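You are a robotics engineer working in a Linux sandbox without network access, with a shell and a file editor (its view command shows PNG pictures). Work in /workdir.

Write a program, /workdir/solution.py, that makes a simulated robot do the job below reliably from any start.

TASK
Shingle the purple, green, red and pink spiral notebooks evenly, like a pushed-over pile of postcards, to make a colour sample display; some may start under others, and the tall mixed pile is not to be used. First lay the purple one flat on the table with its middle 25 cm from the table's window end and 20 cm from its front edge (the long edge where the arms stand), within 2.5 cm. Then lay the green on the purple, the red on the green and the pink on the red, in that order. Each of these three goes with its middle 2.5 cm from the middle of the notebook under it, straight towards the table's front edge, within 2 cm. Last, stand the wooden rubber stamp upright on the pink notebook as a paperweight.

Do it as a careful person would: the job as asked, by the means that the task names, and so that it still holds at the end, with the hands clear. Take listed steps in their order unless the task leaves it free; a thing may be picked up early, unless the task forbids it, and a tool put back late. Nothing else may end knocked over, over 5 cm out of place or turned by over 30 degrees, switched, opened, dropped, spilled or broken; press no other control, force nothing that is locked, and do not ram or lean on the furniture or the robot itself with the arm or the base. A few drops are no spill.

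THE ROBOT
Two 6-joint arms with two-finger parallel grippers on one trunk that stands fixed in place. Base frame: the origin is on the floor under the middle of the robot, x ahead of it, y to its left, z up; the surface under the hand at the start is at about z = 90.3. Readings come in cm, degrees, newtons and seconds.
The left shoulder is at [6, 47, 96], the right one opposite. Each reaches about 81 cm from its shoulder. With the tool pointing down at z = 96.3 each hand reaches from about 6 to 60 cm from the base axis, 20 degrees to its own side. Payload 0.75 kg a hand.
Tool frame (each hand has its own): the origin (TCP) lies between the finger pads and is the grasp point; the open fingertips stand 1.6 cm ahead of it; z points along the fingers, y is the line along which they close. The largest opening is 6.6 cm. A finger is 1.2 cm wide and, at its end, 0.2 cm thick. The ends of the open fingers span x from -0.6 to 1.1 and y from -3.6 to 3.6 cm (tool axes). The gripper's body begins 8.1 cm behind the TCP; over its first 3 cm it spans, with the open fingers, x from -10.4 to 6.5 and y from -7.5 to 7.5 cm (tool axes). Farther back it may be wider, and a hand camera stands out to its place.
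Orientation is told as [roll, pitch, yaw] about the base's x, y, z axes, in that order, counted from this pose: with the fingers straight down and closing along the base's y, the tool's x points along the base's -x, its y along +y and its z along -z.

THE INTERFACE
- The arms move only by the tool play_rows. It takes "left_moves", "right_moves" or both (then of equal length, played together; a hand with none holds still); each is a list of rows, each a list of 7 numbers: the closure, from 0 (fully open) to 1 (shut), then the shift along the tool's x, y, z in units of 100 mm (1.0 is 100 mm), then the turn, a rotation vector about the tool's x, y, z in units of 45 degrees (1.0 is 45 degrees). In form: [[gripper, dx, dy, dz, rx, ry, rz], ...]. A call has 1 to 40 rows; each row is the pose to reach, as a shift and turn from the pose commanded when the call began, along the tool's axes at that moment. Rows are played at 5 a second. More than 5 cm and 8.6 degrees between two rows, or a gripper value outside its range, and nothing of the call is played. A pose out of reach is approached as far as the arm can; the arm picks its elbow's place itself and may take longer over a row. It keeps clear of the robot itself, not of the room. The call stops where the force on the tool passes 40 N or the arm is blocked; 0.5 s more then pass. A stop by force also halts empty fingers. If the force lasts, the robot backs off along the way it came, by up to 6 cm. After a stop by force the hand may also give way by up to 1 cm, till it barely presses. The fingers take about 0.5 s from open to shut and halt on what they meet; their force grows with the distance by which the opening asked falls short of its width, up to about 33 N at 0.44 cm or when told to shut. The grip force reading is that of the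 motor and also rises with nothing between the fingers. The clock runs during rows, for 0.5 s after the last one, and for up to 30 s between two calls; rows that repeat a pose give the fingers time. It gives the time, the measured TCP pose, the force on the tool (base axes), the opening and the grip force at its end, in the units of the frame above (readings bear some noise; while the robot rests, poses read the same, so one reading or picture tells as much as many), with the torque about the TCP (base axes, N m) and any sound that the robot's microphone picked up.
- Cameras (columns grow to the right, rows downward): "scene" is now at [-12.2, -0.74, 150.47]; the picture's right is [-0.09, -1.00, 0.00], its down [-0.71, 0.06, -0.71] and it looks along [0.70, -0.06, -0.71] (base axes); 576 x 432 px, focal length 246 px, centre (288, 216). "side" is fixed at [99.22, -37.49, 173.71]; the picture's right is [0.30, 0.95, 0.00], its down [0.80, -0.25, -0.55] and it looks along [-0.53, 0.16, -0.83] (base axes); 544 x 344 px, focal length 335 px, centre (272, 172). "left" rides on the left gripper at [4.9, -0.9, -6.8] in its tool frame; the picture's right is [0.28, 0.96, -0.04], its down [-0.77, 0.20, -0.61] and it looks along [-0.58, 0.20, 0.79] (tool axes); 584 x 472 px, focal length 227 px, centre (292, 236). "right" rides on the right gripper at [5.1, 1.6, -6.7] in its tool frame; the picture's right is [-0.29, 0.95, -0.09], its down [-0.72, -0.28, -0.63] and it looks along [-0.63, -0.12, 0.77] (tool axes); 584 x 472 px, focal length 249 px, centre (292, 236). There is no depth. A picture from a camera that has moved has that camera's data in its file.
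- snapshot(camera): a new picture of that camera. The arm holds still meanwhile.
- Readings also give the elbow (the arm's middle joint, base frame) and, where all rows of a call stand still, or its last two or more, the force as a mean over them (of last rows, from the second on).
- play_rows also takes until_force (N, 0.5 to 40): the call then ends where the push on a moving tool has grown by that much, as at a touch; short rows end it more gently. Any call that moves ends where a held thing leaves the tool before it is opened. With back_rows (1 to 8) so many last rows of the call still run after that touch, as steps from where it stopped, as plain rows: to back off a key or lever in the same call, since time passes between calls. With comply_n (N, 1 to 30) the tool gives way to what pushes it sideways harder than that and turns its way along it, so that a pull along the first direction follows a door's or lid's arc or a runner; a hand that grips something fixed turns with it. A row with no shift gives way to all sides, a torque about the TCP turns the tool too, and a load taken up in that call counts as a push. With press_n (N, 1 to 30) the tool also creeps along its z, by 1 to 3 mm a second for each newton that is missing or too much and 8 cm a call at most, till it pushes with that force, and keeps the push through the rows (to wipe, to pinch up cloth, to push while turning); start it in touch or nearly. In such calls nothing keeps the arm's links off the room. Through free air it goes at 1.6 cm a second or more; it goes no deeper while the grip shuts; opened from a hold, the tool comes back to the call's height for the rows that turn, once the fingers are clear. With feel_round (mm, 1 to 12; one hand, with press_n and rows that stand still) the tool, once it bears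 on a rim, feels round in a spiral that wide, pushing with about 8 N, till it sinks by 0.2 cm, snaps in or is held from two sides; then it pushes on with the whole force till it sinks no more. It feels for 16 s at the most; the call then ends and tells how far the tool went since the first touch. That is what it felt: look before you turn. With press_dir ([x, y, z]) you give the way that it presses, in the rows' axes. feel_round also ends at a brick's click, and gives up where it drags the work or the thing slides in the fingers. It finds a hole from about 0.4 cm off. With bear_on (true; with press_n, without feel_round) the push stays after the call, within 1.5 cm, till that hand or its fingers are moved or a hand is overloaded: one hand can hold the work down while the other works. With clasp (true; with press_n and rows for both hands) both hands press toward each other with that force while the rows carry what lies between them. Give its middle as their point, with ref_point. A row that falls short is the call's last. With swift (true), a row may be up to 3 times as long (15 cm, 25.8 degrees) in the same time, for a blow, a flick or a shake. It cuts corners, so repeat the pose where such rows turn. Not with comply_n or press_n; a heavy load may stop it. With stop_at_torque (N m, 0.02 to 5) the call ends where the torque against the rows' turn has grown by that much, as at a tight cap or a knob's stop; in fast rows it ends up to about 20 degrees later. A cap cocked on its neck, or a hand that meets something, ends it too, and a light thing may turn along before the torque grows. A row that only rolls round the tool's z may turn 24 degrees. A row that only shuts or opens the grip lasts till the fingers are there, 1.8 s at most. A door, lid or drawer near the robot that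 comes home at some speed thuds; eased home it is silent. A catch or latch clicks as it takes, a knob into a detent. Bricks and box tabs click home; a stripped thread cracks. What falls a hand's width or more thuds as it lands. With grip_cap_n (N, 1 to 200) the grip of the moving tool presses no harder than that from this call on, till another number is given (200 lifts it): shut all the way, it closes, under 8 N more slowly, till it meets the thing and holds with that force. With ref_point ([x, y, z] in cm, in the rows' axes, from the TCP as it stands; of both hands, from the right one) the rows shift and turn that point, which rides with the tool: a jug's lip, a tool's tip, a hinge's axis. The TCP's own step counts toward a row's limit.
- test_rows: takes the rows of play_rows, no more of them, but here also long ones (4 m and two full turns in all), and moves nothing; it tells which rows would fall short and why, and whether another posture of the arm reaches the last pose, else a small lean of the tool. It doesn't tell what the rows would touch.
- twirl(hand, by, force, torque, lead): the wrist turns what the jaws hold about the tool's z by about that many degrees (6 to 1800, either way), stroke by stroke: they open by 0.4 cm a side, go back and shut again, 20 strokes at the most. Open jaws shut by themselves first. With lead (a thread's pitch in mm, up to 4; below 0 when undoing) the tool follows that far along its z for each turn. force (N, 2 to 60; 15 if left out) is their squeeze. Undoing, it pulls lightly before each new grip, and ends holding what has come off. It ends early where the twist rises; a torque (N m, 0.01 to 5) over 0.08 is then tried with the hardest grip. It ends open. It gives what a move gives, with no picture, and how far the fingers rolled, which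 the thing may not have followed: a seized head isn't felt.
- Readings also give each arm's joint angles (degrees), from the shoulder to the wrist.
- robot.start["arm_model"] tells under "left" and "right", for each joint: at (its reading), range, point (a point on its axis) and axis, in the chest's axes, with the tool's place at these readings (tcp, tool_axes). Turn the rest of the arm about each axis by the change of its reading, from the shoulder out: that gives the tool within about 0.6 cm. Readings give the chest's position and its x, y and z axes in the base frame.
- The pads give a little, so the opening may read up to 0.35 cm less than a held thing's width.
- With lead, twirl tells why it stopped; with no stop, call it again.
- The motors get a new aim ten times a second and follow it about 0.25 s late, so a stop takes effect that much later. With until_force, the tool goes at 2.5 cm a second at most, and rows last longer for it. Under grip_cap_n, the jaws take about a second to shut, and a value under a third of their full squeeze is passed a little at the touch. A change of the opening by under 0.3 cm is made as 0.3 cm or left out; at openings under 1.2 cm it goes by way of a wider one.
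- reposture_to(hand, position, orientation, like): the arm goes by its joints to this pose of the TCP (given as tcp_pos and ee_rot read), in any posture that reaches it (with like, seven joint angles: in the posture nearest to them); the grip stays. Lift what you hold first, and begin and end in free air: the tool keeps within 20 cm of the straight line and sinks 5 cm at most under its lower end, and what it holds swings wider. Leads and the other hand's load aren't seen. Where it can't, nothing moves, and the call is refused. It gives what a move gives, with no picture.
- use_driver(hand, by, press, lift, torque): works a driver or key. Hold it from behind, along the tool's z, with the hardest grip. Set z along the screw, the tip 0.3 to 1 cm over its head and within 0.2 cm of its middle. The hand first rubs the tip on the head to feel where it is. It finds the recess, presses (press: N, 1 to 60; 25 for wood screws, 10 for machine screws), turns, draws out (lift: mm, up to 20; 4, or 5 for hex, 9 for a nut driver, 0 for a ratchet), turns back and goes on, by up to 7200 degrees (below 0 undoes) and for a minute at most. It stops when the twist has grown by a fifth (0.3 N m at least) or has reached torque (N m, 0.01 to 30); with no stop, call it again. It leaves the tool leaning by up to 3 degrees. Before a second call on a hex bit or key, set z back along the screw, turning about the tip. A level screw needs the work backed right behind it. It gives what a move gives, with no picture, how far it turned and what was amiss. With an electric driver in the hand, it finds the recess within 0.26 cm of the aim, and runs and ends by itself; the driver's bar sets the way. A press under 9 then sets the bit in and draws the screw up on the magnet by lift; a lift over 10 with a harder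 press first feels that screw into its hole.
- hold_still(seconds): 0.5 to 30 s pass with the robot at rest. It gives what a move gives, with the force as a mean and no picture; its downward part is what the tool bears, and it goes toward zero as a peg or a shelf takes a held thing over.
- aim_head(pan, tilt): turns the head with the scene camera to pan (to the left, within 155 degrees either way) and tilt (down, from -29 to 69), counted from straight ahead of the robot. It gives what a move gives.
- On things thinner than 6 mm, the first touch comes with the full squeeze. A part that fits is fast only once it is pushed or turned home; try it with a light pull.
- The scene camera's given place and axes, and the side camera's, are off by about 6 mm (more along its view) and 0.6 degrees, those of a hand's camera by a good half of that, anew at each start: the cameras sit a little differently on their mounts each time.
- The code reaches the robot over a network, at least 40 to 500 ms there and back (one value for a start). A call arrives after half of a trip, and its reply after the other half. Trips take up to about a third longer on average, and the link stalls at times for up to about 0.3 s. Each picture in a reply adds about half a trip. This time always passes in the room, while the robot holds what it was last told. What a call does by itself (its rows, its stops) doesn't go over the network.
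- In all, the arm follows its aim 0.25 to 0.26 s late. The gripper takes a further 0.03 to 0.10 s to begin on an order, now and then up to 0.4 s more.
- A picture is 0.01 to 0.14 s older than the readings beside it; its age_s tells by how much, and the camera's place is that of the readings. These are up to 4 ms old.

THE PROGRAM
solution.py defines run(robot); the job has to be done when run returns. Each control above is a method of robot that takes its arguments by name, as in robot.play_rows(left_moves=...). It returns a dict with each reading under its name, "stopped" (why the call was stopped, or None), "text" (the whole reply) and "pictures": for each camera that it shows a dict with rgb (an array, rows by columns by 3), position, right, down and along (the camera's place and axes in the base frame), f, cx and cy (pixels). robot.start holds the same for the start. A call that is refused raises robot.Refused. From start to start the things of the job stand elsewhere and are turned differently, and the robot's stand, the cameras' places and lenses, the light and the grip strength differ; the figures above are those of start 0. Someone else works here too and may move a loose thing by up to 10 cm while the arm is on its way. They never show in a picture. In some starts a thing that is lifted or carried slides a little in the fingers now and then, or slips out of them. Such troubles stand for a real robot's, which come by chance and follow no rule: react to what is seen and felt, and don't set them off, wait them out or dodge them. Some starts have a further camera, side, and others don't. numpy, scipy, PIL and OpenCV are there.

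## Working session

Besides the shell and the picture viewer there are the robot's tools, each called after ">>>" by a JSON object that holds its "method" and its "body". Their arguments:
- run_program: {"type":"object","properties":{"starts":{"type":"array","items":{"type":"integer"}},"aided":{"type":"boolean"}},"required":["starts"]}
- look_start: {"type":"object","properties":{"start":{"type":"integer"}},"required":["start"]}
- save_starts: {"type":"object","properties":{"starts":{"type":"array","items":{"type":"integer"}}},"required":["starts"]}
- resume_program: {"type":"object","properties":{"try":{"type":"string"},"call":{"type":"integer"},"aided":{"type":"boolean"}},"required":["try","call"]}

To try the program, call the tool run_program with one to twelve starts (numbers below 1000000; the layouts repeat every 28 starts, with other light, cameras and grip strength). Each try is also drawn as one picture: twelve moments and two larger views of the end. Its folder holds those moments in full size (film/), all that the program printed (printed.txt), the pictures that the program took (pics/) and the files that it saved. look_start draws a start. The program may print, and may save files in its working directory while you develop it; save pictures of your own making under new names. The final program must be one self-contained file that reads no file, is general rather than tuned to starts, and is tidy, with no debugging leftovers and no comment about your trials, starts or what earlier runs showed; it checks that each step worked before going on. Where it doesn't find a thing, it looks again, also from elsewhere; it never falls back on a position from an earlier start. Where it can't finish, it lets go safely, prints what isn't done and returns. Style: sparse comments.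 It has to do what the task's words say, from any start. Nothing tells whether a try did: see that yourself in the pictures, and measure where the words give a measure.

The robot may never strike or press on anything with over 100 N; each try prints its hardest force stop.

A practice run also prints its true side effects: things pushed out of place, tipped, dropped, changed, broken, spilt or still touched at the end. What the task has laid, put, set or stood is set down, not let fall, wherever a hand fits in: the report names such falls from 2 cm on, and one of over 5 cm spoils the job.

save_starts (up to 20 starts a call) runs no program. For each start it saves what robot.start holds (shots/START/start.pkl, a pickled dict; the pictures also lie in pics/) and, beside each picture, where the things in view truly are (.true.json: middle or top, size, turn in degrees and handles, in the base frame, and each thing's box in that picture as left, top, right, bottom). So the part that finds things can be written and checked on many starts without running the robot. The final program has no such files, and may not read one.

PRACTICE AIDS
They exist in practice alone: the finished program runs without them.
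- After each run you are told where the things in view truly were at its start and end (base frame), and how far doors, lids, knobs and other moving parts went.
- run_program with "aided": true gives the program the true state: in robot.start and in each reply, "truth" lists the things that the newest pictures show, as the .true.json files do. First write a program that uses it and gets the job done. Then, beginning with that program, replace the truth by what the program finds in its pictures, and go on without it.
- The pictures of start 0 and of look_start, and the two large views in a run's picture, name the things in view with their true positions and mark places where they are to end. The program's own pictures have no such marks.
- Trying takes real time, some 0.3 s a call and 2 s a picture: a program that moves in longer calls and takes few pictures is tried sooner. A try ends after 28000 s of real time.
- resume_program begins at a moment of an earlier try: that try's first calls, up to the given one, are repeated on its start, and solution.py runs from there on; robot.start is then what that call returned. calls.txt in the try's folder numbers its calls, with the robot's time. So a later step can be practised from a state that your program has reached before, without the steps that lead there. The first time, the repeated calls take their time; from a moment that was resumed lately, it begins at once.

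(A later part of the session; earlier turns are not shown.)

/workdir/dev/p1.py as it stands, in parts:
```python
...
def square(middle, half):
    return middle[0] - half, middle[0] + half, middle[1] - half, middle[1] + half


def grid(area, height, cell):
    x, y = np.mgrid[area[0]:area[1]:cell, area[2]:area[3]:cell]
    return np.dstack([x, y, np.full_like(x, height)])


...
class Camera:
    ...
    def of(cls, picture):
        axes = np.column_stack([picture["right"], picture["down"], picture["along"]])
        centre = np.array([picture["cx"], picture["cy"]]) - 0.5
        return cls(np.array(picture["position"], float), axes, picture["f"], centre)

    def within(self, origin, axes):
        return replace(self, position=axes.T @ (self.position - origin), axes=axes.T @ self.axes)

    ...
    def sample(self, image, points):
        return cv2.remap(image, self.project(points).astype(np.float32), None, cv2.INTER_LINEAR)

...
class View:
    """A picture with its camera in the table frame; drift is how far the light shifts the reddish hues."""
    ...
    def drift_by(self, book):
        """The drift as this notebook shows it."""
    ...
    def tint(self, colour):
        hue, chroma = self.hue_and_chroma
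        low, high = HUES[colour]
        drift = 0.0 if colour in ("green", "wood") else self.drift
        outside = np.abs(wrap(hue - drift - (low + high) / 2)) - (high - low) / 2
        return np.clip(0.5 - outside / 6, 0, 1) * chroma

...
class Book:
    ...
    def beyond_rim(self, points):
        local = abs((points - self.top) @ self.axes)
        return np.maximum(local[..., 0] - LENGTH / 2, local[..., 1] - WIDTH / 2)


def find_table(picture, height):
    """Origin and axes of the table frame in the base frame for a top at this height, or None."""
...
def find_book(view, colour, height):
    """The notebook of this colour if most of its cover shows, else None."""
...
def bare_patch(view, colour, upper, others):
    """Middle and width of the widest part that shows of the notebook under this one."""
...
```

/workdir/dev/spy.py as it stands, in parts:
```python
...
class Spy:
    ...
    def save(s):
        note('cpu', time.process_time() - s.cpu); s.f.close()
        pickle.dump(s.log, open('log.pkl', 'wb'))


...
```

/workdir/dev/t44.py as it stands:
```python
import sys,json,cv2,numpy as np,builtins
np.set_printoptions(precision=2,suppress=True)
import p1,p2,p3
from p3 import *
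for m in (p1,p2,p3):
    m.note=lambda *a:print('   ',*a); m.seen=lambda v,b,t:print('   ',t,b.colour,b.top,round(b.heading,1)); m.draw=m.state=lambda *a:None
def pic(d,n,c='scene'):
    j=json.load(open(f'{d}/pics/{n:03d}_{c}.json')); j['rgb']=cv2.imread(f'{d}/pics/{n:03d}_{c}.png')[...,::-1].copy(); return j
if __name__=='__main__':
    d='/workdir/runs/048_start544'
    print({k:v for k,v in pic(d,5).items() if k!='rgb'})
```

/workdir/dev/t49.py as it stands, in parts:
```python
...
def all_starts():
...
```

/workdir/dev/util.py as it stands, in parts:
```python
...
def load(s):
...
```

```bash
cd /workdir/dev; cat p2.py
```

```text
from p1 import *  #DEV


def tool_axes(tilt, yaw, roll=0.0):
    """Fingers tilted below the horizon; the jaws close sideways at roll 0, up and down at 90."""
    return turn(yaw * Z) @ turn((tilt - 90) * Y) @ DOWN @ turn(roll * Z)


@dataclass(frozen=True, eq=False)
class Pose:
    position: np.ndarray
    axes: np.ndarray
    opening: float = OPEN

    @property
    def tip(self):
        return self.position + self.axes @ FINGERTIP

    def shifted(self, by, **changes):
        return replace(self, position=self.position + by, **changes)

    def steps_to(self, goal, pace):
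        shift, swing = goal.position - self.position, turn_of(goal.axes @ self.axes.T)
        spread = goal.opening - self.opening
        count = int(max(norm(shift) / pace, norm(swing) / 8.0, abs(spread) / 2 / pace)) + 1
        return [Pose(self.position + s * shift, turn(s * swing) @ self.axes, self.opening + s * spread)
                for s in np.arange(1, count + 1) / count]

    def row_to(self, goal):
        shift = self.axes.T @ (goal.position - self.position)
        closure = np.clip(1 - goal.opening / OPEN, 0, 1)
        return np.r_[closure, shift / 10, turn_of(self.axes.T @ goal.axes) / 45].tolist()


class Bias:
    """Kalman estimate of how an arm misreads its pose: joint offsets, a shift and a turn."""

    def __init__(self, model):
        self.model = model
        self.errors = np.zeros(13)
        self.doubt = np.diag(np.repeat([2.0, 0.5], [7, 6]) ** 2)

    def influence(self, angles):
        """How each error shifts and turns the tool at these joint angles, in the base frame."""
        points, axes = np.array([*self.model["point"], self.model["tcp"]]), np.array(self.model["axis"])
        for joint, change in enumerate(np.subtract(angles, self.model["at"])):
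            swing = turn(change * axes[joint]).T
            points[joint:] = points[joint] + (points[joint:] - points[joint]) @ swing
            axes[joint:] = axes[joint:] @ swing
        shifts = np.radians(np.cross(axes, points[-1] - points[:-1]))
        return np.hstack([np.vstack([shifts.T, axes.T]), np.eye(6)])

    def at(self, angles):
        shift, swing = np.split(self.influence(angles) @ self.errors, 2)
        return shift, turn(swing)

    def update(self, angles, surprise):
        influence = self.influence(angles)
        self.doubt += np.diag(np.repeat([0.0, 0.18], [7, 6]) ** 2)
        noise = np.diag(np.repeat([0.05, 0.2], 3) ** 2)
        gain = self.doubt @ influence.T @ np.linalg.inv(influence @ self.doubt @ influence.T + noise)
        self.errors += gain @ surprise
        self.doubt -= gain @ influence @ self.doubt


@dataclass
class Room:
    """What is known of the room: the table frame's origin and axes, and the drift of the hues."""
    table: tuple = (ROUGH_HEIGHT * Z, np.eye(3))
    drift: float = 0.0


class Arm:
    """An arm that is moved by true poses in the table frame."""

    def __init__(self, robot, name, room):
        self.robot, self.name, self.room = robot, name, room
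        self.side = 1 if name == "left" else -1
        self.reply = robot.start
        self.model = robot.start["arm_model"][name]
        self.bias = Bias(self.model)
        self.aim = replace(self.reading, opening=OPEN)
        self.mount = Camera.of(robot.start["pictures"][name]).within(self.aim.position, self.aim.axes)
        self.true_mount = None

    @property
    def angles(self):
        return self.reply[f"{self.name}_joint angles"]

    @property
    def reading(self):
        position, angles, opening = (self.reply[f"{self.name}_{key}"] for key in ("tcp_pos", "ee_rot", "opening"))
        axes = Rotation.from_euler("xyz", angles, degrees=True).as_matrix() @ DOWN
        return Pose(np.array(position, float), axes, opening)

    @property
    def pose(self):
        (origin, axes), (shift, swing), reading = self.room.table, self.bias.at(self.angles), self.reading
        return Pose(axes.T @ (reading.position + shift - origin), axes.T @ swing @ reading.axes, reading.opening)

    @property
    def shoulder(self):
        origin, axes = self.room.table
        return axes.T @ (np.add(self.robot.start["chest position"], self.model["point"][1]) - origin)

    @property
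    def rest(self):
        return Pose(self.shoulder + [22.0, -5.0 * self.side, 16.0], tool_axes(80, 0.0))

    @property
    def parked(self):
        return norm(self.pose.position - self.rest.position) < 5

    @property
    def holding(self):
        return self.aim.opening < 0.1 and self.reading.opening > 0.3

    def as_read(self, pose):
        (origin, axes), (shift, swing) = self.room.table, self.bias.at(self.angles)
        return Pose(origin + axes @ pose.position - shift, swing.T @ axes @ pose.axes, pose.opening)

    def stretch(self, pose):
        return norm(pose.position - WRIST * pose.axes[:, 2] - self.shoulder)

    def bearing(self, point):
        x, y, _ = point - self.shoulder
        return np.degrees(np.arctan2(y, x))

    def pointing(self, place, tilt, opening=0.0, point=FINGERTIP):
        """This point of the tool at this place, with the fingers leaning away from the shoulder."""
        axes = tool_axes(tilt, self.bearing(place))
        return Pose(place - axes @ point, axes, opening)

    def overlooking(self, place, tilt):
        return self.pointing(place, max(tilt, 45), OPEN, 16 * Z)

    def steepest(self, tilt, *places):
        while tilt > 30 and max(self.stretch(self.pointing(place, tilt)) for place in places) > 57.5:
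            tilt -= 5
        return tilt

    def pinching(self, tip, tilt, yaw, opening):
        """One finger above the other, the lower one's tip at this place."""
        axes = tool_axes(tilt, yaw, 90 * self.side)
        half_gap = self.side * max(opening, THICK) / 2 * Y
        return Pose(tip + axes @ (half_gap - FINGERTIP), axes, opening)

    def move(self, *poses, pace=4.0, pause=0, **options):
        path = [self.aim]
        for pose in poses:
            path += path[-1].steps_to(self.as_read(pose), pace)
        path = path[1:] + path[-1:] * pause
        while path:
            part, path = path[:40], path[40:]
            rows = [self.aim.row_to(pose) for pose in part]
            self.reply = self.robot.play_rows(**{f"{self.name}_moves": rows}, **options)
            self.aim = part[-1]
            if self.reply["stopped"] or "out of reach" in self.reply["text"]:
                self.resync()
                raise Trouble(f"the {self.name} arm stopped: {self.reply['stopped'] or 'out of reach'}")

    def resync(self):
        self.aim = replace(self.reading, opening=self.aim.opening)

    def settle(self, *poses, within=0.2, **options):
        """Move, then take out what the soft joints leave short of the last pose."""
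        self.move(*poses, **options)
        goal = poses[-1]
        for _ in range(4):
            self.resync()
            if norm(goal.tip - self.pose.tip) < within and norm(turn_of(goal.axes @ self.pose.axes.T)) < 7 * within:
                break
            self.move(goal)
        if norm(goal.tip - self.pose.tip) > within + 1:
            raise Trouble(f"the {self.name} arm falls short")

    def creep(self, start, goal, pace=0.5):
        """Follow a line closely: each short step takes out what the last one left."""
        for pose in start.steps_to(goal, pace):
            self.resync()
            self.move(pose, pace=1.5)

    def press(self, pose, force, **options):
        down = self.aim.axes.T @ -Z
        self.move(pose, press_n=force, press_dir=down.tolist(), **options)

    def touch_down(self, pose, pause):
        """Feel down from this pose until the fingertips press."""
        self.settle(pose.shifted(0.5 * Z), within=0.4, pace=2.5)
        self.press(pose, FIRM_PRESS, pause=pause)
        state(self, "pressed")  #DEV

    def drag(self, pose):
        self.press(pose, FIRM_PRESS, pace=1.0)
        state(self, "dragged")  #DEV
        self.move(pose.shifted(3.5 * Z), pace=1.0)
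        self.resync()

    def camera_at(self, pose):
        return (self.true_mount or self.mount).carried(pose.position, pose.axes)

    def look(self):
        picture = self.robot.snapshot(camera=self.name)["pictures"][self.name]
        view = View(picture["rgb"], self.camera_at(self.pose), self.room.drift)
        if self.true_mount is None and self.reading.opening > OPEN - 0.2:
            self.true_mount = mount_by_fingers(view, self.mount)
            note("mount", self.name, *mount_by_fingers.info)  #DEV
            view.camera = self.camera_at(self.pose)
        return view

    def sight(self, book, vantage):
        """The error of the arm's pose, by a look at a notebook whose place is known."""
        self.settle(vantage, within=0.7)
        view = self.look()
        error = error_by_book(view, self.pose, book)
        note("align", self.name, book.colour, *error_by_book.info[:2], "drift", view.drift - self.room.drift)  #DEV
        draw(view, error_by_book.info[3].project(error_by_book.info[2]))  #DEV
        if error is None or norm(error[:3]) > 4.5:
            raise Lost(f"the {book.colour} notebook is not where it was")
        return error

    def correct(self, error):
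        self.bias.update(self.angles, (error.reshape(2, 3) @ self.room.table[1].T).ravel())
        note("  bias", self.bias.at(self.angles)[0], turn_of(self.bias.at(self.angles)[1]), self.angles)  #DEV

    def park(self):
        if not self.parked:
            pose = replace(self.pose, opening=self.aim.opening)
            way = turn(self.bearing(pose.position) * Z) @ [-0.6, 0, 1] if self.stretch(pose) > 45 else Z
            self.move(pose.shifted(max(0.0, 16 - pose.position[2]) * way), self.rest, pace=4.8)

    def let_go(self):
        self.resync()
        pose = replace(self.pose, opening=OPEN)
        self.move(pose, pace=0.6)
        self.move(pose.shifted(-6 * pose.axes[:, 2]), pace=1.5)

    def withdraw(self):
        """Set down whatever is still held and back away."""
        if self.holding:
            self.press(replace(self.pose, opening=0.0), LIGHT_PRESS, pause=20)
            self.let_go()
        elif not self.parked:
            pose = replace(self.pose, opening=self.aim.opening)
            self.move(pose.shifted(6 * (Z if pose.opening < 0.1 else -pose.axes[:, 2])), pace=1.5)
        self.park()
```

```bash
cd /workdir/dev; sed -n 1,330p p3.py
```

```text
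from p2 import *  #DEV


@dataclass
class Pinch:
    """A grip this deep on a notebook's near end; twist and offset tell how the notebook sits in it."""
    arm: Arm
    depth: float
    twist: float = 0.0
    offset: tuple = (0.0, 0.0, 0.0)

    def pose(self, place, height, tilt, opening=0.0):
        """The notebook's near edge at this height above where it lies at this place."""
        edge = (place.near_edge - self.offset) * [1, 1, 0] + height * Z
        tip = edge + self.depth * tool_axes(tilt, place.skew)[:, 2]
        return self.arm.pinching(tip, tilt, place.skew - self.twist, opening)

    def clearing(self, place, height, tilt, opening=0.0):
        """As pose, but with the far edge at this height."""
        return self.pose(place, height + LENGTH * np.sin(np.radians(tilt)), tilt, opening)

    def vantage(self, book, yaw):
        """Before the notebook, far enough aside for the camera to see all of it."""
        pose = Pose(book.top + turn(yaw * Z) @ [-11, 0, 8.3], tool_axes(25, yaw, 90 * self.arm.side))
        margin = self.arm.camera_at(pose).project(book.edges())[..., 1].min()
        return pose.shifted(np.clip((50 - margin) / 24, -1.0, 3.0) * pose.axes[:, 0])

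    def take(self, book):
        arm, level = self.arm, book.top[2] - THICK
        under = self.pose(book, level - 1.0, 12, 5.0)
        arm.settle(under.shifted(-3 * book.ahead), within=0.5, pace=2.5)
        arm.settle(under, pace=1.0)
        state(arm, "under")  #DEV
        # The hand rises as the jaws shut, so that the upper finger never levers the notebook.
        arm.move(self.pose(book, level + 2.6, 12, 1.6), self.pose(book, level + 3.0, 12), pace=0.7, pause=1)
        state(arm, "shut")  #DEV
        if not 0.3 < arm.pose.opening < 1.1:
            self.put_back(book)
            raise Trouble(f"the pinch missed the {book.colour} notebook")

    def put_back(self, place):
        """Let go of a notebook whose near end stands out over the front edge."""
        arm, level = self.arm, place.top[2] - THICK
        under = self.pose(place, level - 1.0, 12, 5.0)
        arm.settle(self.pose(place, level + 3.3, 12), pace=1.0, within=0.4)
        arm.settle(self.pose(place, level + 2.6, 12, 1.6), under, pace=0.5, within=0.4)
        arm.move(under.shifted(-5 * place.ahead), pace=1.0)

    def measure(self, view, book):
        pose = self.arm.pose
        along, lever = pose.axes[:, 2], LENGTH / 2 - self.depth
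        yaw, slope = np.degrees([np.arctan2(along[1], along[0]), -np.arcsin(along[2])])
        held = book.squared_at(pose.tip + lever * along + THICK / 2 * Z)
        found = track_book(view, replace(held, slope=slope))
        seen(view, found or held, "held" if found else "held LOST")  #DEV
        if found: note("resid", self.arm.name, found.top - held.top, found.skew - yaw)  #DEV
        if found:
            self.twist = found.skew - yaw if abs(found.skew - yaw) > 3 else 0.0
            self.offset = tuple(0.7 * (found.top - held.top - lever * np.sin(np.radians(self.twist)) * Y))
            if self.twist: note("TWIST", self.twist)  #DEV

    def hover(self, place):
        goal = self.clearing(place, place.top[2] - THICK + 1.7, 25)
        self.arm.creep(replace(self.arm.pose, opening=0.0), goal, pace=3.2)

    def let_down(self, place):
        """Rest the far edge first, then lower the near edge on the opening lower finger."""
        arm, level = self.arm, place.top[2] - THICK
        self.hover(place)
        arm.settle(self.clearing(place, level + 0.6, 25), pace=1.0, within=0.3)
        state(arm, "down")  #DEV
        if not arm.holding:
            raise Trouble(f"the {place.colour} notebook slipped")
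        lowered = self.pose(place, max(level - 0.3, 0.8 + 0.7 * self.depth), 45, OPEN)
        arm.move(self.clearing(place, level + 0.3, 25, 1.6), lowered, pace=0.35)
        arm.move(lowered.shifted(-(self.depth + 1.5) * X), pace=0.5)
        arm.move(lowered.shifted(-6 * X + 4 * Z))


@dataclass
class KnobGrip:
    """A grip on the stamp's knob with the fingers tilted this much."""
    arm: Arm
    tilt: float

    def pose(self, foot, opening=0.0):
        return self.arm.pointing(foot + KNOB_HEIGHT * Z, self.tilt, opening, [0.1, 0, -0.5])

    def take(self, foot):
        """Close in on the stamp by the hand's camera and grip it; returns where it stands."""
        arm, floor = self.arm, foot[2]
        for standoff, leeway in (7.0, 4.0), (0.0, 1.8):
            pose = self.pose(foot, OPEN)
            arm.settle(pose.shifted(-standoff * pose.axes[:, 2]), within=0.4, pace=2.0)
            view = arm.look()
            found = find_stamp(view, floor, square(foot, leeway + 1), doubt=0.4)
            note("stamp", found, find_stamp.score, *find_stamp.info[:2])  #DEV
            draw(view, find_stamp.info[2])  #DEV
            if found is None or norm(found - foot) > leeway:
                raise Lost("the stamp is not where it was")
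            foot = found
        arm.settle(self.pose(foot, OPEN), within=0.25)
        arm.move(self.pose(foot), pace=0.5, pause=1)
        state(arm, "stamp shut")  #DEV
        if not arm.holding:
            arm.let_go()
            raise Trouble("the grip missed the stamp")
        return foot

    def hover(self, foot, height):
        """Lift the stamp to this height and bring it over this place."""
        arm, pose = self.arm, self.pose(foot + (height - foot[2]) * Z)
        rise = pose.position[2] - arm.pose.position[2]
        arm.settle(arm.pose.shifted(rise * Z, opening=0.0), pace=1.5, within=0.4)
        arm.move(pose, pace=1.5)

    def stand(self, foot):
        arm = self.arm
        arm.settle(self.pose(foot + 1.5 * Z), pace=1.5, within=0.3)
        arm.press(self.pose(foot + 0.7 * Z), LIGHT_PRESS, pace=0.4, pause=8)
        state(arm, "stamp down")  #DEV
        note("  dz", arm.pose.position - self.pose(foot).position)  #DEV
        if abs(arm.pose.position[2] - self.pose(foot).position[2]) > 1.3:
            raise Trouble("the stamp found no footing")
        arm.let_go()


def check_unmoved(view, book):
    seen(view, book, "unmoved" if lies_there(view, book) else "unmoved LOST")  #DEV
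    if not lies_there(view, book):
        found = find_book(view, book.colour, book.top[2])
        if found and norm(found.top - book.top) > 1.2:
            raise Lost(f"the {book.colour} notebook has moved")


def lane_to(goal):
    return [goal, goal.shifted((BRINK - goal.top[0]) * X)]


def trail(book, stops):
    return [replace(book, top=top) for top in np.linspace([book.top, *stops[:-1]], stops, 12).reshape(-1, 3)]


def clearance(book, tops, obstacles):
    """The least gap to the obstacles, up to 2 cm, with the notebook at each of these points."""
    gaps = [replace(book, top=tops).gap_to(other) for other in obstacles]
    return np.min([*gaps, np.full(tops.shape[:-1], 2.0)], axis=0)


def free_places(book, obstacles, stretch=FRONT):
    """The points along this stretch of the front edge where the notebook has room."""
    tops = np.array([[book.brink, y, book.top[2]] for y in stretch])
    gaps = clearance(book, tops, obstacles)
    return tops[gaps >= min(1.5, gaps.max())]


def route(book, obstacles, places):
    """The stops on the best way to one of these places: straight there, or round one corner."""
    def cost(start, end):
        squeeze = np.maximum(1.5 - clearance(book, np.linspace(start, end, 16), obstacles), 0)
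        return np.linalg.norm(end - start, axis=-1) * np.mean(1 + 20 * squeeze ** 2, axis=0)

    corners, ends = grid((book.brink, 37.0, -56.0, -6.0), book.top[2], 1.5).reshape(-1, 1, 3), places[::5]
    direct, roundabout = cost(book.top, places), cost(book.top, corners) + cost(corners, ends)
    if direct.min() < 1.1 * roundabout.min() + 3:
        return [peak(places, -direct)]
    return [peak(corners, -roundabout.min(axis=1)), peak(ends, -roundabout.min(axis=0))]


def way_off(book, obstacles):
    """The shortest move along or across the notebook that gets it clear and keeps it on the table."""
    moves = np.r_[-18:-1:0.5, 1:18:0.5][:, None, None] * book.axes.T[:2]
    ends = book.top + moves
    safe = (ends[..., 0] > min(book.top[0] - 0.5, 3)) & (ends[..., 1] < max(book.top[1] + 0.5, -7))
    bother = np.linalg.norm(moves, axis=2) + 0.3 * moves[..., 0] + np.maximum(7 - ends[..., 0], 0)
    score = 5 * clearance(book, ends, obstacles) - bother
    return peak(moves[safe], score[safe])


class Job:
    def __init__(self, robot):
        self.robot = robot
        self.room = Room()
        self.arms = [Arm(robot, name, self.room) for name in ("left", "right")]
        self.carrier = None
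        self.overview = None
        self.levelled = False
        self.beneath = {}
        self.laid = []
        self.nudges = 0
        self.partings = 0
        self.missed = []
        self.stamp_home = None
        self.done = False

    def head_picture(self):
        return self.robot.snapshot(camera="scene")["pictures"]["scene"]

    def look(self, picture=None):
        picture = picture or self.head_picture()
        return View(picture["rgb"], Camera.of(picture).within(*self.room.table), self.room.drift)

    def arm_for(self, *places):
        return min(self.arms, key=lambda arm: max(norm(place - arm.shoulder) for place in places))

    def arm_behind(self, *books):
        return self.arm_for(*(book.wrist_place for book in books))

    def within_reach(self, book, goal):
        """The stretch of the front edge where an arm can straighten the notebook or take it to the goal."""
        limit = max(56.0, norm(goal.wrist_place - self.arm_behind(goal).shoulder))
        arms = [arm for arm in self.arms if book.askew or norm(goal.wrist_place - arm.shoulder) <= limit]
        spans = np.array([abs(FRONT - arm.shoulder[1]) for arm in arms])
        shortest, longest = (24, 46) if book.askew else (14, 56)
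        return FRONT[((spans > shortest) & (spans < longest)).any(axis=0)]

    def survey(self):
        for pan, tilt in (0, 48), (12, 42), (-12, 54):
            self.robot.aim_head(pan=pan, tilt=tilt)
            picture = self.head_picture()
            table = find_table(picture, ROUGH_HEIGHT)
            if table:
                break
        else:
            raise Trouble("the table's corner is not to be seen")
        self.overview, self.room.table = picture, table
        view = self.look(picture)
        book = self.locate(view, "red") or self.locate(view, "pink")
        if book:
            self.room.drift = view.drift_by(book)
        note("table", table[0], turn_of(table[1]), "drift", self.room.drift)  #DEV

    def level(self, books):
        """Take the table's height from a close look at a notebook that lies clear of the others."""
        book = max(books, key=lambda book: clearance(book, book.top, set(books) - {book}))
        arm = self.arm_for(book.top)
        error = arm.sight(book, arm.overlooking(book.top, arm.steepest(65, book.top)))
        self.room.table = find_table(self.overview, ROUGH_HEIGHT - error[2] - SAG) or self.room.table
        note("table", self.room.table[0], turn_of(self.room.table[1]))  #DEV
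        self.levelled = True

    def approach(self, arm, book, vantage, flat=True):
        """Align the arm by a notebook that lies flat; a large error may also mean that this was moved."""
        if not flat:
            return arm.settle(vantage, within=0.7)
        error = arm.sight(book, vantage)
        if norm(error[:3]) > 1.3:
            check_unmoved(self.look(), book)
            arm.correct(error)
            error = arm.sight(book, vantage)
        arm.correct(error)

    def face(self, pinch, book, yaw):
        """Align the arm for a pinch; its camera is first calibrated with the table behind the fingers."""
        arm = pinch.arm
        if arm.true_mount is None:
            self.approach(arm, book, arm.overlooking(book.top, arm.steepest(65, book.top)))
        self.approach(arm, book, pinch.vantage(book, yaw))

    def views(self, first):
        """This view, then a fresh one, then one from either hand."""
        yield first
        yield self.look()
        for arm in self.arms:
            bearing = arm.bearing(FIRST_PLACE)
            arm.move(Pose(arm.shoulder + turn(bearing * Z) @ [28, 0, 18], tool_axes(85, bearing)))
            view = arm.look()
            arm.park()
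            yield view

    def search(self, first, name, find):
        for view in self.views(first):
            found = find(view)
            if found is not None:
                return found
            note("SEARCH LOST", name)  #DEV
        raise Trouble(f"the {name} is not to be seen")

    def pile_under(self, colour):
        lower = self.beneath.get(colour)
        return [lower, *self.pile_under(lower)] if lower else []

    def locate(self, view, colour):
        return find_book(view, colour, THICK * (1 + len(self.pile_under(colour))))

    def take_stock(self, view):
        """The notebooks that show; one of these no longer counts as laid until it is checked."""
        showing = {colour: book for colour in ORDER if (book := self.locate(view, colour))}
        if not self.levelled:
            self.beneath = guess_piles(view, showing)
            note("beneath", self.beneath)  #DEV
        self.beneath = {upper: lower for upper, lower in self.beneath.items() if lower not in showing}
        self.laid = list(takewhile(lambda book: book.colour not in showing, self.laid))
        half_hidden = {}
        for colour, book in showing.items():
            book = refit(view, book, THICK * (1 + len(self.pile_under(colour))))
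            lower = self.beneath.get(colour)
            if lower:
                patch, width = bare_patch(view, lower, book, showing.values())
                untidy = width > (4.5 if patch[0] > book.top[0] + 5 else 2.2) or self.missed.count(colour) > 1
                if not self.still_laid(lower, book, width, showing) and untidy:
                    half_hidden[lower] = replace(book, colour=lower, top=patch)
                    book = refit(view, book, THICK)
            showing[colour] = book
            if ORDER.index(colour) <= len(self.laid) + 1: seen(view, book, "locate")  #DEV
        return showing | half_hidden

    def still_laid(self, colour, upper, width, showing):
        """Check a covered notebook of the display by the width that shows of it."""
        if not self.laid or self.laid[-1].colour != colour:
            return False
        offset = abs(self.laid[-1].top - upper.top - THICK * X)
        expected = min(offset[:2].max(), 2 * COVER[2])
        note("strip", colour, width, expected)  #DEV
        buried = sum(book.gap_to(self.laid[-1]) < -1 for book in showing.values()) > 1
        if buried or abs(max(width, 1.7) - max(expected, 1.7)) < 1.8:
            return True
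        self.laid.pop()
        return False

    @property
    def next_place(self):
        """One step on; steps that came out long must not add up, or the pile tips."""
        if not self.laid:
            return FIRST_PLACE
        place = self.laid[-1].top + SHINGLE_STEP
        place[0] = max(place[0], self.laid[0].top[0] + len(self.laid) * SHINGLE_STEP[0])
        return place

    @property
```

```bash
cd /workdir/dev; sed -n 331,610p p3.py; cat t50.py; cat t49.py
```

```text
    def overshoot(self):
        """How far the next notebook will slide on as it is let down, judging by the first."""
        return 0.1 + (0.8 * (self.laid[0].top - FIRST_PLACE)[0] / len(self.laid) if self.laid else 0.0)

    @property
    def leaning_gap(self):
        """A notebook this near another may lean on it, unless parting them was tried in vain."""
        return TOUCHING if self.partings < 2 else -0.3

    def advance(self):
        """Look at the table and do the next thing that is needed."""
        for arm in self.arms:
            arm.park()
        if self.overview is None:
            self.survey()
        view = self.look()
        if len(self.laid) == len(ORDER) and self.stamp_stands(view):
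            self.done = True
            return
        loose = self.take_stock(view)
        if loose and not self.levelled:
            return self.level(list(loose.values()))
        for colour in ORDER[len(self.laid):]:
            topmost = next((upper for upper in loose if colour in self.pile_under(upper)), colour)
            book = loose.pop(topmost, None) or self.search(
                view, f"{colour} notebook", lambda view: self.locate(view, colour))
            others = list(loose.values())
            goal = book.squared_at(self.next_place)
            if topmost != colour:
                aside = route(book, [], free_places(book, others + lane_to(book) + lane_to(goal)))[-1]
                return self.fetch(view, book, book.squared_at([BRINK + 1, aside[1], THICK]), others)
            miss = goal.top - book.top
            if abs(miss[2]) > THICK / 2 or norm(miss) > 4 or book.askew or self.nudges > 4:
                return self.fetch(view, book, goal, others)
            too_long, too_far = (0.35, 1.15) if self.nudges < 2 else (0.6, 1.5)
            note("miss", book.colour, miss, book.skew)  #DEV
            juts_out = bool(self.laid) and miss[0] > too_long
            if (juts_out or norm(miss) > too_far) and clearance(book, book.top, others) > 0:
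                return self.adjust(book, goal, juts_out)
            self.laid.append(book)
        self.move_stamp(self.search(view, "upright stamp", self.locate_stamp), self.stamp_place, self.laid[-1])

    def fetch(self, view, book, goal, others):
        """Take the notebook one step nearer to being laid at the goal."""
        foot = self.locate_stamp(view)
        if self.stamp_home is None:
            self.stamp_home = foot
        elif foot is not None and norm(foot - self.stamp_home) > 4:
            if min(place.beyond_rim(foot) for place in (book, goal, *self.laid)) < 2:
                return self.move_stamp(foot, self.stamp_home, book)
        fixed = self.laid if foot is None else [*self.laid, Book("wood", foot, 0.0, False)]
        clear = clearance(book, book.top, others + self.laid) > self.leaning_gap
        stretch = self.within_reach(book, goal)
        at_edge = clear and book.top[0] < book.brink + 0.9 and abs(stretch - book.top[1]).min() < 1.5
        stops = route(book, fixed, free_places(book, fixed, stretch))
        reserved = lane_to(goal) + (trail(book, stops) if clear and not at_edge else [])
        for other in others:
            if other.colour not in self.beneath.values() and min(map(other.gap_to, reserved)) < self.leaning_gap:
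                obstacles = [thing for thing in (book, *others, *fixed) if thing is not other]
                stops = route(other, obstacles, free_places(other, obstacles + reserved))
                return self.bring(view, other, stops[0], obstacles)
        if not at_edge:
            return self.bring(view, book, stops[0], others + fixed)
        if book.askew:
            return self.straighten(book)
        self.carry(book, goal)

    def bring(self, view, book, stop, obstacles):
        """Slide the notebook towards this point, once it is clear of the others."""
        others = [thing for thing in obstacles if thing.colour in ORDER]
        supports = [other for other in others if book.gap_to(other) < self.leaning_gap]
        self.partings = self.partings + 1 if supports else 0
        if supports:
            return self.part(view, book, max(supports, key=lambda other: other.top[2]), obstacles)
        arm, spot, way = self.arm_for(book.top, stop), book.top + 2 * X, stop - book.top
        if arm.steepest(65, spot, spot + way) < 50:
            way *= min(1.0, 10 / norm(way))
        if arm.steepest(65, spot) < 50:
            # At full stretch the hand's camera would touch down before the fingers.
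            spot = book.spot_near(arm.shoulder, 2.5)
        if book.top[2] > 1.5 * THICK:
            # Go in short strokes while it is not sure that the lower notebook comes along.
            patch, width = bare_patch(view, self.beneath[book.colour], book, others)
            note("patch", patch, width)  #DEV
            if width > 2.0:
                spot = patch
            else:
                way /= int(norm(way) / (4.2 - max(width, 1.0))) + 1
        self.slide(arm, book, spot, way)

    def slide(self, arm, book, spot, way, flat=True):
        """Press on this spot and draw the notebook along."""
        note("slide", book.colour, spot, way)  #DEV
        tilt = arm.steepest(65, spot, spot + way)
        self.approach(arm, book, arm.overlooking(book.top, tilt), flat)
        touch = arm.pointing(spot + 0.5 * Z, tilt)
        arm.touch_down(touch, pause=8 if flat else 25)
        view = self.look()
        found = track_book(view, book)
        seen(view, found or book, "track" if found else "track LOST")  #DEV
        if flat and found is None and not lies_there(view, book):
            raise Lost(f"the {book.colour} notebook is not under the fingers")
        arm.drag(touch.shifted(book.top + way - (found or book).top))

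    def part(self, view, book, support, obstacles):
        """Get a notebook off one that it may lean on: push its high part and draw its low end by turns."""
        arm = self.arm_for(book.top)
        arm = arm if arm.true_mount else self.carrier or arm
        book = refit(view, book, THICK + support.top[2] / 2)
        way = way_off(book, obstacles)
        self.missed.clear()
        note("PART", bool(self.partings % 2), book.top, book.skew, way)  #DEV
        if self.partings % 2 and book.top[0] < 5:
            # A push could turn it over the front edge.
            self.slide(arm, book, book.top + 2 * book.ahead, (13 - book.top[0]) * X, flat=False)
            self.partings = 0
        elif self.partings % 2:
            direction = way / norm(way)
            high_part = book.top if book.colour in self.beneath else support.top
            spot = book.spot_near(high_part - 20 * direction, 1.5) - 2.5 * direction
            spot[2] = support.top[2] + 0.5
            self.push(arm, book, spot, direction, norm(way) + 1, flat=False)
        else:
            spot = view.camera.behind(book.spot_near(2 * book.top - support.top, 2.5), 2 * THICK)
            spot[0] = max(spot[0], 2.0)
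            self.slide(arm, book, spot, way, flat=False)

    def straighten(self, book):
        """Pinch a notebook that lies askew by its near corner and swing it round its middle."""
        depth, yaw = 1.4, np.clip(book.skew / 2, -22, 22)
        ahead = turn(yaw * Z) @ X
        # The pinch is led by where a notebook would lie that is square to the fingers.
        offset = book.spot_near(book.top - 9 * ahead, depth) + (LENGTH / 2 - depth) * ahead - book.top
        before = replace(book, top=book.top + offset, heading=yaw)
        after = replace(book, top=[BRINK + 0.3, *book.top[1:]] + turn(-2 * yaw * Z) @ offset, heading=-yaw)
        arm = self.arm_behind(before, after)
        pinch = Pinch(arm, depth)
        self.face(pinch, book, yaw)
        height = max(len(self.laid), 2) * THICK + 1.0
        with self.lifted(pinch, before, height):
            arm.move(pinch.clearing(after, height, 12), pace=1.0)
        state(arm, "SWUNG")  #DEV
        pinch.put_back(after)

    @contextmanager
    def lifted(self, pinch, book, height):
        """Hold the notebook up, and put it back if anything goes wrong."""
        self.missed.append(book.colour)
        pinch.take(book)
        self.missed, self.nudges, self.partings = [], 0, 0
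        raised = pinch.clearing(book.shifted(X), height, 10)
        try:
            pinch.arm.settle(raised, within=0.6, pace=1.5)
            yield
        except Trouble:
            if pinch.arm.holding:
                pinch.arm.move(raised, pace=1.5)
                pinch.put_back(book)
            raise

    def carry(self, book, goal):
        arm = self.carrier = self.arm_behind(book, goal)
        pinch = Pinch(arm, 1.25 if book.top[2] > 1.5 * THICK else 1.8)
        lower = self.laid[-1] if goal.top[2] > 1.5 * THICK else None
        height = max(goal.top[2], book.top[2], 2 * THICK) + 1.0
        in_front = pinch.clearing(lane_to(goal)[1].shifted(X), height, 10)
        self.face(pinch, book, book.skew)
        with self.lifted(pinch, book, height):
            arm.move(in_front, pace=1.5)
            state(arm, "carried")  #DEV
            view = self.look()
            self.beneath.pop(book.colour, None)
            pinch.measure(view, book)
            if lower:
                check_unmoved(view, lower)
                pinch.hover(goal.shifted(-3 * X))
                if not end_shows(self.look(), lower):
                    note("END LOST")  #DEV
                    arm.move(in_front, pace=1.5)
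                    check_unmoved(self.look(), lower)
                self.beneath[book.colour] = lower.colour
            pinch.let_down(goal.shifted(-self.overshoot * X))

    def adjust(self, book, goal, juts_out):
        """Move a notebook that lies nearly right the rest of the way."""
        self.nudges += 1
        arm, miss = self.carrier or self.arm_for(book.top), goal.top - book.top
        if not self.laid:
            return self.slide(arm, book, book.top, miss)
        way = np.sign(miss) * (X if juts_out or abs(miss[0]) > abs(miss[1]) else Y)
        spot = book.top - way * [LENGTH / 2, WIDTH / 2, 0] - 0.5 * Z
        if juts_out:
            # Its near edge may have tipped onto the table.
            spot[2] = 0.6
        self.push(arm, book, spot, way, way @ miss + 0.15 * self.nudges, flat=miss[0] < 1.35)

    def push(self, arm, book, spot, way, distance, flat=True):
        """Push the notebook at this spot of its edge."""
        # Leaning fingers that draw towards the shoulder meet the edge before their tips do.
        lead = 1.3 if way @ (book.top - arm.shoulder) < 0 else 0.2
        tilt = arm.steepest(65, spot + 3 * Z - (lead + 2.5) * way, spot + distance * way)
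        self.approach(arm, book, arm.overlooking(book.top, tilt), flat)
        start, end = (arm.pointing(spot + (along - lead) * way, tilt) for along in (-1.5, distance))
        above = start.shifted(1.2 * Z - way)
        arm.settle(above.shifted(2 * Z), above, within=0.4, pace=2.5)
        arm.creep(above, start)
        arm.creep(start, end)
        state(arm, "NUDGED")  #DEV
        note("  aim", end.tip)  #DEV
        arm.creep(end, end.shifted(2 * Z - 1.5 * way))

    @property
    def stamp_place(self):
        """On the top notebook, but also above the bottom one so that the pile cannot tip."""
        bottom, top = self.laid[0].top, self.laid[-1].top
        return top + np.clip(bottom[0] - 4.8 - top[0], 1.0, 3.0) * X

    def locate_stamp(self, view):
        """The stamp's foot, on the display or on the table."""
        foot = find_stamp(view)
        for book in reversed(self.laid):
            if foot is not None and book.beyond_rim(view.camera.behind(foot, book.top[2])) < -0.5:
                return find_stamp(view, book.top[2], square(book.top, 9))
        return foot

    def stamp_stands(self, view):
        top = self.laid[-1]
        foot, found = self.locate_stamp(view), track_book(view, top)
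        note("stands?", foot, self.stamp_place, find_stamp.score, found and found.top - top.top, track_book.share)  #DEV
        if foot is None or found is None:
            return False
        return norm(foot - self.stamp_place) < 2 and norm(found.top - top.top) < 1.2

    def move_stamp(self, foot, goal, landmark):
        note("stamp", foot, find_stamp.score, *find_stamp.info[:2])  #DEV
        arm = self.arm_for(foot, goal)
        height = len(self.laid) * THICK + 1.8
        knobs = [place + (height - place[2] + KNOB_HEIGHT) * Z for place in (foot, goal)]
        grip = KnobGrip(arm, arm.steepest(50, *knobs))
        with suppress(Lost):
            self.approach(arm, landmark, arm.overlooking(landmark.top, grip.tilt))
        foot = grip.take(foot)
        try:
            grip.hover(goal, height)
            check_unmoved(self.look(), landmark)
            grip.stand(goal)
        except Trouble:
            if arm.holding:
                grip.hover(foot, height)
                grip.stand(foot)
            raise

    def left_undone(self):
        return [f"laying the {colour} notebook" for colour in ORDER[len(self.laid):]] + ["standing the stamp on top"]


def run(robot):
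    robot = Spy(robot)  #DEV
    job = Job(robot)
    setbacks = 0
    for _ in range(MOST_STEPS):
        try:
            job.advance()
        except (Trouble, robot.Refused) as trouble:
            print(f"Setback: {trouble}")
            note("TROUBLE", str(trouble))  #DEV
            setbacks += 1
            for arm in job.arms:
                with suppress(Trouble, robot.Refused):
                    arm.withdraw()
        if job.done or setbacks > MOST_SETBACKS:
            break
    for arm in job.arms:
        with suppress(Trouble, robot.Refused):
            arm.withdraw()
    print("Done." if job.done else f"Not done: {', '.join(job.left_undone())}.")
    robot.save()  #DEV
from t49 import *
from multiprocessing import Pool
cv2.setNumThreads(1)
def one(a):
    s,(d,n)=a; p=pic(d,n); t=find_table(p,90); out=[]
    if not t: return s,n,['no table'],{}
    v=View(p['rgb'],Camera.of(p).within(*t)); b=find_book(v,'red',.8); v.drift=v.drift_by(b) if b else 0
    B={};m={'drift':v.drift}
    for c in ORDER:
        b=find_book(v,c,1.6); m[c]=find_book.score
        if b: B[c]=b
    if set(B)!={'red','purple'}: out.append(f'shows {list(B)}')
    elif guess_piles(v,B)!={'purple':'green','red':'pink'}: out.append('piles')
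    for u,l in ('purple','green'),('red','pink'):
        if u in B:
            pa,w=bare_patch(v,l,B[u],B.values()); m['w'+l]=w
            if w>2 or w<.5: out.append(f'{l} strip {w:.1f}')
            for c in ORDER:
                if c not in(u,l) and (u,c)!=('red','purple'):
                    w=bare_patch(v,c,B[u],B.values())[1]; m['false']=max(w,m.get('false',0))
                    if w>.9: out.append(f'false {c} by {u} {w:.1f}')
    f=find_stamp(v); m['stamp']=find_stamp.score
    if n==0 and os.path.exists(f'{d}/pics/000_scene.true.json'):
        T=json.load(open(f'{d}/pics/000_scene.true.json')); T=T if isinstance(T,list) else T.get('things',T)
        st=[x for x in T if x['name']=='rubber stamp']
        if st and (f is None or norm((t[0]+t[1]@f-st[0]['centre'])[:2])>4): out.append('stamp')
    elif f is None: out.append('no stamp')
    return s,n,out,m
if __name__=='__main__':
    with Pool(8) as P: R=P.map(one,list(all_starts().items()))
    print(len(R)); print(*[r[:3] for r in R if r[2]])
    for k in ('drift',*ORDER,'wgreen','wpink','false','stamp'):
        for n in (5,0): print(k,n,np.percentile([r[3][k] for r in R if k in r[3] and r[1]==n],[0,3,50,97,100]),end='  ')
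        print()
from t44 import *
import glob,os,pickle
def all_starts():
    out={}
    for d in sorted(glob.glob('/workdir/shots/*'))+sorted(glob.glob('/workdir/runs/0*')):
        s=int(d.split('start')[-1].split('/')[-1])
        for n in (5,0):
            if os.path.exists(f'{d}/pics/{n:03d}_scene.png'):
                if s not in out or (n==5 and out[s][1]==0): out[s]=(d,n)
                break
    return out
if __name__=='__main__':
    S=all_starts(); print(len(S)); R=[]
    cache=pickle.load(open('/tmp/c49.pkl','rb')) if os.path.exists('/tmp/c49.pkl') else {}
    for s,(d,n) in S.items():
        p=pic(d,n)
        if s not in cache:
            t=find_table(p,90)
            if not t: print('no table',s,n); continue
            v=View(p['rgb'],Camera.of(p).within(*t)); b=find_book(v,'red',1.6); v.drift=v.drift_by(b) if b else 0
            cache[s]=t,v.drift,b,find_book(v,'purple',1.6)
        t,dr,b,pu=cache[s]; v=View(p['rgb'],Camera.of(p).within(*t),dr)
        pts=grid((1,27,-58,-2),0.,.3); ok=np.ones(pts.shape[:2],bool)
        for y in (-11.2,-38.2): ok&=Book('red',np.array([13.5,y,0]),0,False).beyond_rim(pts)>3.5
        false=[(ndimage.minimum_filter(v.camera.sample(v.tint(c),pts)*ok,9)).max() for c in ORDER]
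        true=[np.median(v.camera.sample(v.tint(k.colour),grid(square(k.top+3*X,2),1.6,.3))) if k else np.nan for k in (b,pu)]
        R.append((max(false),s,n,np.array(false),np.array(true)))
    pickle.dump(cache,open('/tmp/c49.pkl','wb'))
    for r in sorted(R,key=lambda r:-r[0])[:8]: print(r[1:])
    print('true',np.nanpercentile([r[4] for r in R],[0,2,10,50,100],axis=0).T)
```

```bash
cd /workdir/dev; cat t44.py | head -20; cat > t51.py <<'EOF'
from t49 import *
from multiprocessing import Pool
cv2.setNumThreads(1)
def peep(view,colour,upper):
    pts=grid(square(upper.top,12),upper.top[2],0.2); b=upper.beyond_rim(pts)
    t=view.camera.sample(view.tint(colour),pts)
    return np.sort(t[(b>-0.5)&(b<2)])[-60:].mean(), np.sort(t[(b>0)&(b<2)])[-60:].mean()
def one(a):
    s,(d,n)=a; p=pic(d,n); t=find_table(p,90)
    v=View(p['rgb'],Camera.of(p).within(*t)); b=find_book(v,'red',.8); v.drift=v.drift_by(b) if b else 0
    B={c:find_book(v,c,.8) for c in ('purple','red')}
    return [s,n]+[bare_patch(v,l,B[u],B.values())[1] for u in B for l in ('green','pink')]+[x for u in B for l in ('green','pink') for x in peep(v,l,B[u])]
if __name__=='__main__':
    with Pool(8) as P: R=np.array(P.map(one,list(all_starts().items())))
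    np.save('/tmp/r51.npy',R)
    print('cols: widths pu/g pu/p r/g r/p; peep pairs')
    print(np.percentile(R[:,2:],[0,3,25,50,75,97,100],axis=0).round(2))
EOF
python3 t51.py
```

```text
import sys,json,cv2,numpy as np,builtins
np.set_printoptions(precision=2,suppress=True)
import p1,p2,p3
from p3 import *
for m in (p1,p2,p3):
    m.note=lambda *a:print('   ',*a); m.seen=lambda v,b,t:print('   ',t,b.colour,b.top,round(b.heading,1)); m.draw=m.state=lambda *a:None
def pic(d,n,c='scene'):
    j=json.load(open(f'{d}/pics/{n:03d}_{c}.json')); j['rgb']=cv2.imread(f'{d}/pics/{n:03d}_{c}.png')[...,::-1].copy(); return j
if __name__=='__main__':
    d='/workdir/runs/048_start544'
    print({k:v for k,v in pic(d,5).items() if k!='rgb'})
cols: widths pu/g pu/p r/g r/p; peep pairs
[[0.   0.4  0.   0.8  0.   0.   0.15 0.03 0.   0.   0.11 0.11]
 [0.   0.4  0.   0.8  0.01 0.01 0.3  0.11 0.   0.   0.17 0.16]
 [0.   0.4  0.   1.13 0.02 0.02 0.37 0.16 0.   0.   0.35 0.35]
 [0.   0.4  0.   1.2  0.03 0.03 0.44 0.2  0.01 0.01 0.45 0.45]
 [0.   0.8  0.   1.2  0.04 0.04 0.51 0.25 0.01 0.01 0.52 0.52]
 [0.8  0.8  0.   1.44 0.1  0.1  0.63 0.36 0.02 0.02 0.62 0.62]
 [0.8  0.8  0.4  1.6  0.13 0.13 0.76 0.51 0.08 0.08 0.72 0.71]]
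```

```bash
cd /workdir/dev; python3 - <<'EOF'
import numpy as np
np.set_printoptions(precision=2,suppress=True,linewidth=150)
R=np.load('/tmp/r51.npy')
m=R[:,2]+R[:,5]-R[:,3]-R[:,4]
print(np.percentile(m,[0,1,3,10,50]))
print(R[np.argsort(m)[:5]]); print(R[R[:,4]>0])
print(np.percentile(R[:,7]-R[:,11],[0,1,3,10,50]))
EOF
ls /workdir/runs/057_start712/pics | head; python3 - <<'EOF'
import cv2
im=cv2.imread('/workdir/runs/057_start712/pics/005_scene.png')
cv2.imwrite('/tmp/a.png',cv2.resize(im[130:330,150:430],None,fx=3.5,fy=3.5,interpolation=cv2.INTER_CUBIC))
EOF
```

```text
[0.   0.   0.27 0.4  0.64]
[[  4008.        0.        0.        0.8       0.        0.8       0.02      0.02      0.36      0.18      0.01      0.01      0.13      0.12]
 [    57.        0.        0.        0.8       0.        0.8       0.01      0.01      0.57      0.38      0.        0.        0.34      0.34]
 [700067.        0.        0.        0.8       0.        0.8       0.01      0.01      0.36      0.18      0.01      0.01      0.23      0.21]
 [   532.        5.        0.        0.8       0.        0.89      0.02      0.02      0.38      0.22      0.01      0.01      0.11      0.11]
 [   507.        5.        0.        0.57      0.        0.8       0.03      0.03      0.39      0.2       0.        0.        0.35      0.35]]
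[[5.   5.   0.4  0.4  0.4  0.8  0.08 0.08 0.51 0.19 0.08 0.08 0.57 0.57]]
[-0.02 -0.01 -0.    0.    0.02]
000_left.json
000_left.png
000_right.json
000_right.png
000_scene.json
000_scene.png
000_side.json
000_side.png
005_scene.json
005_scene.png
```

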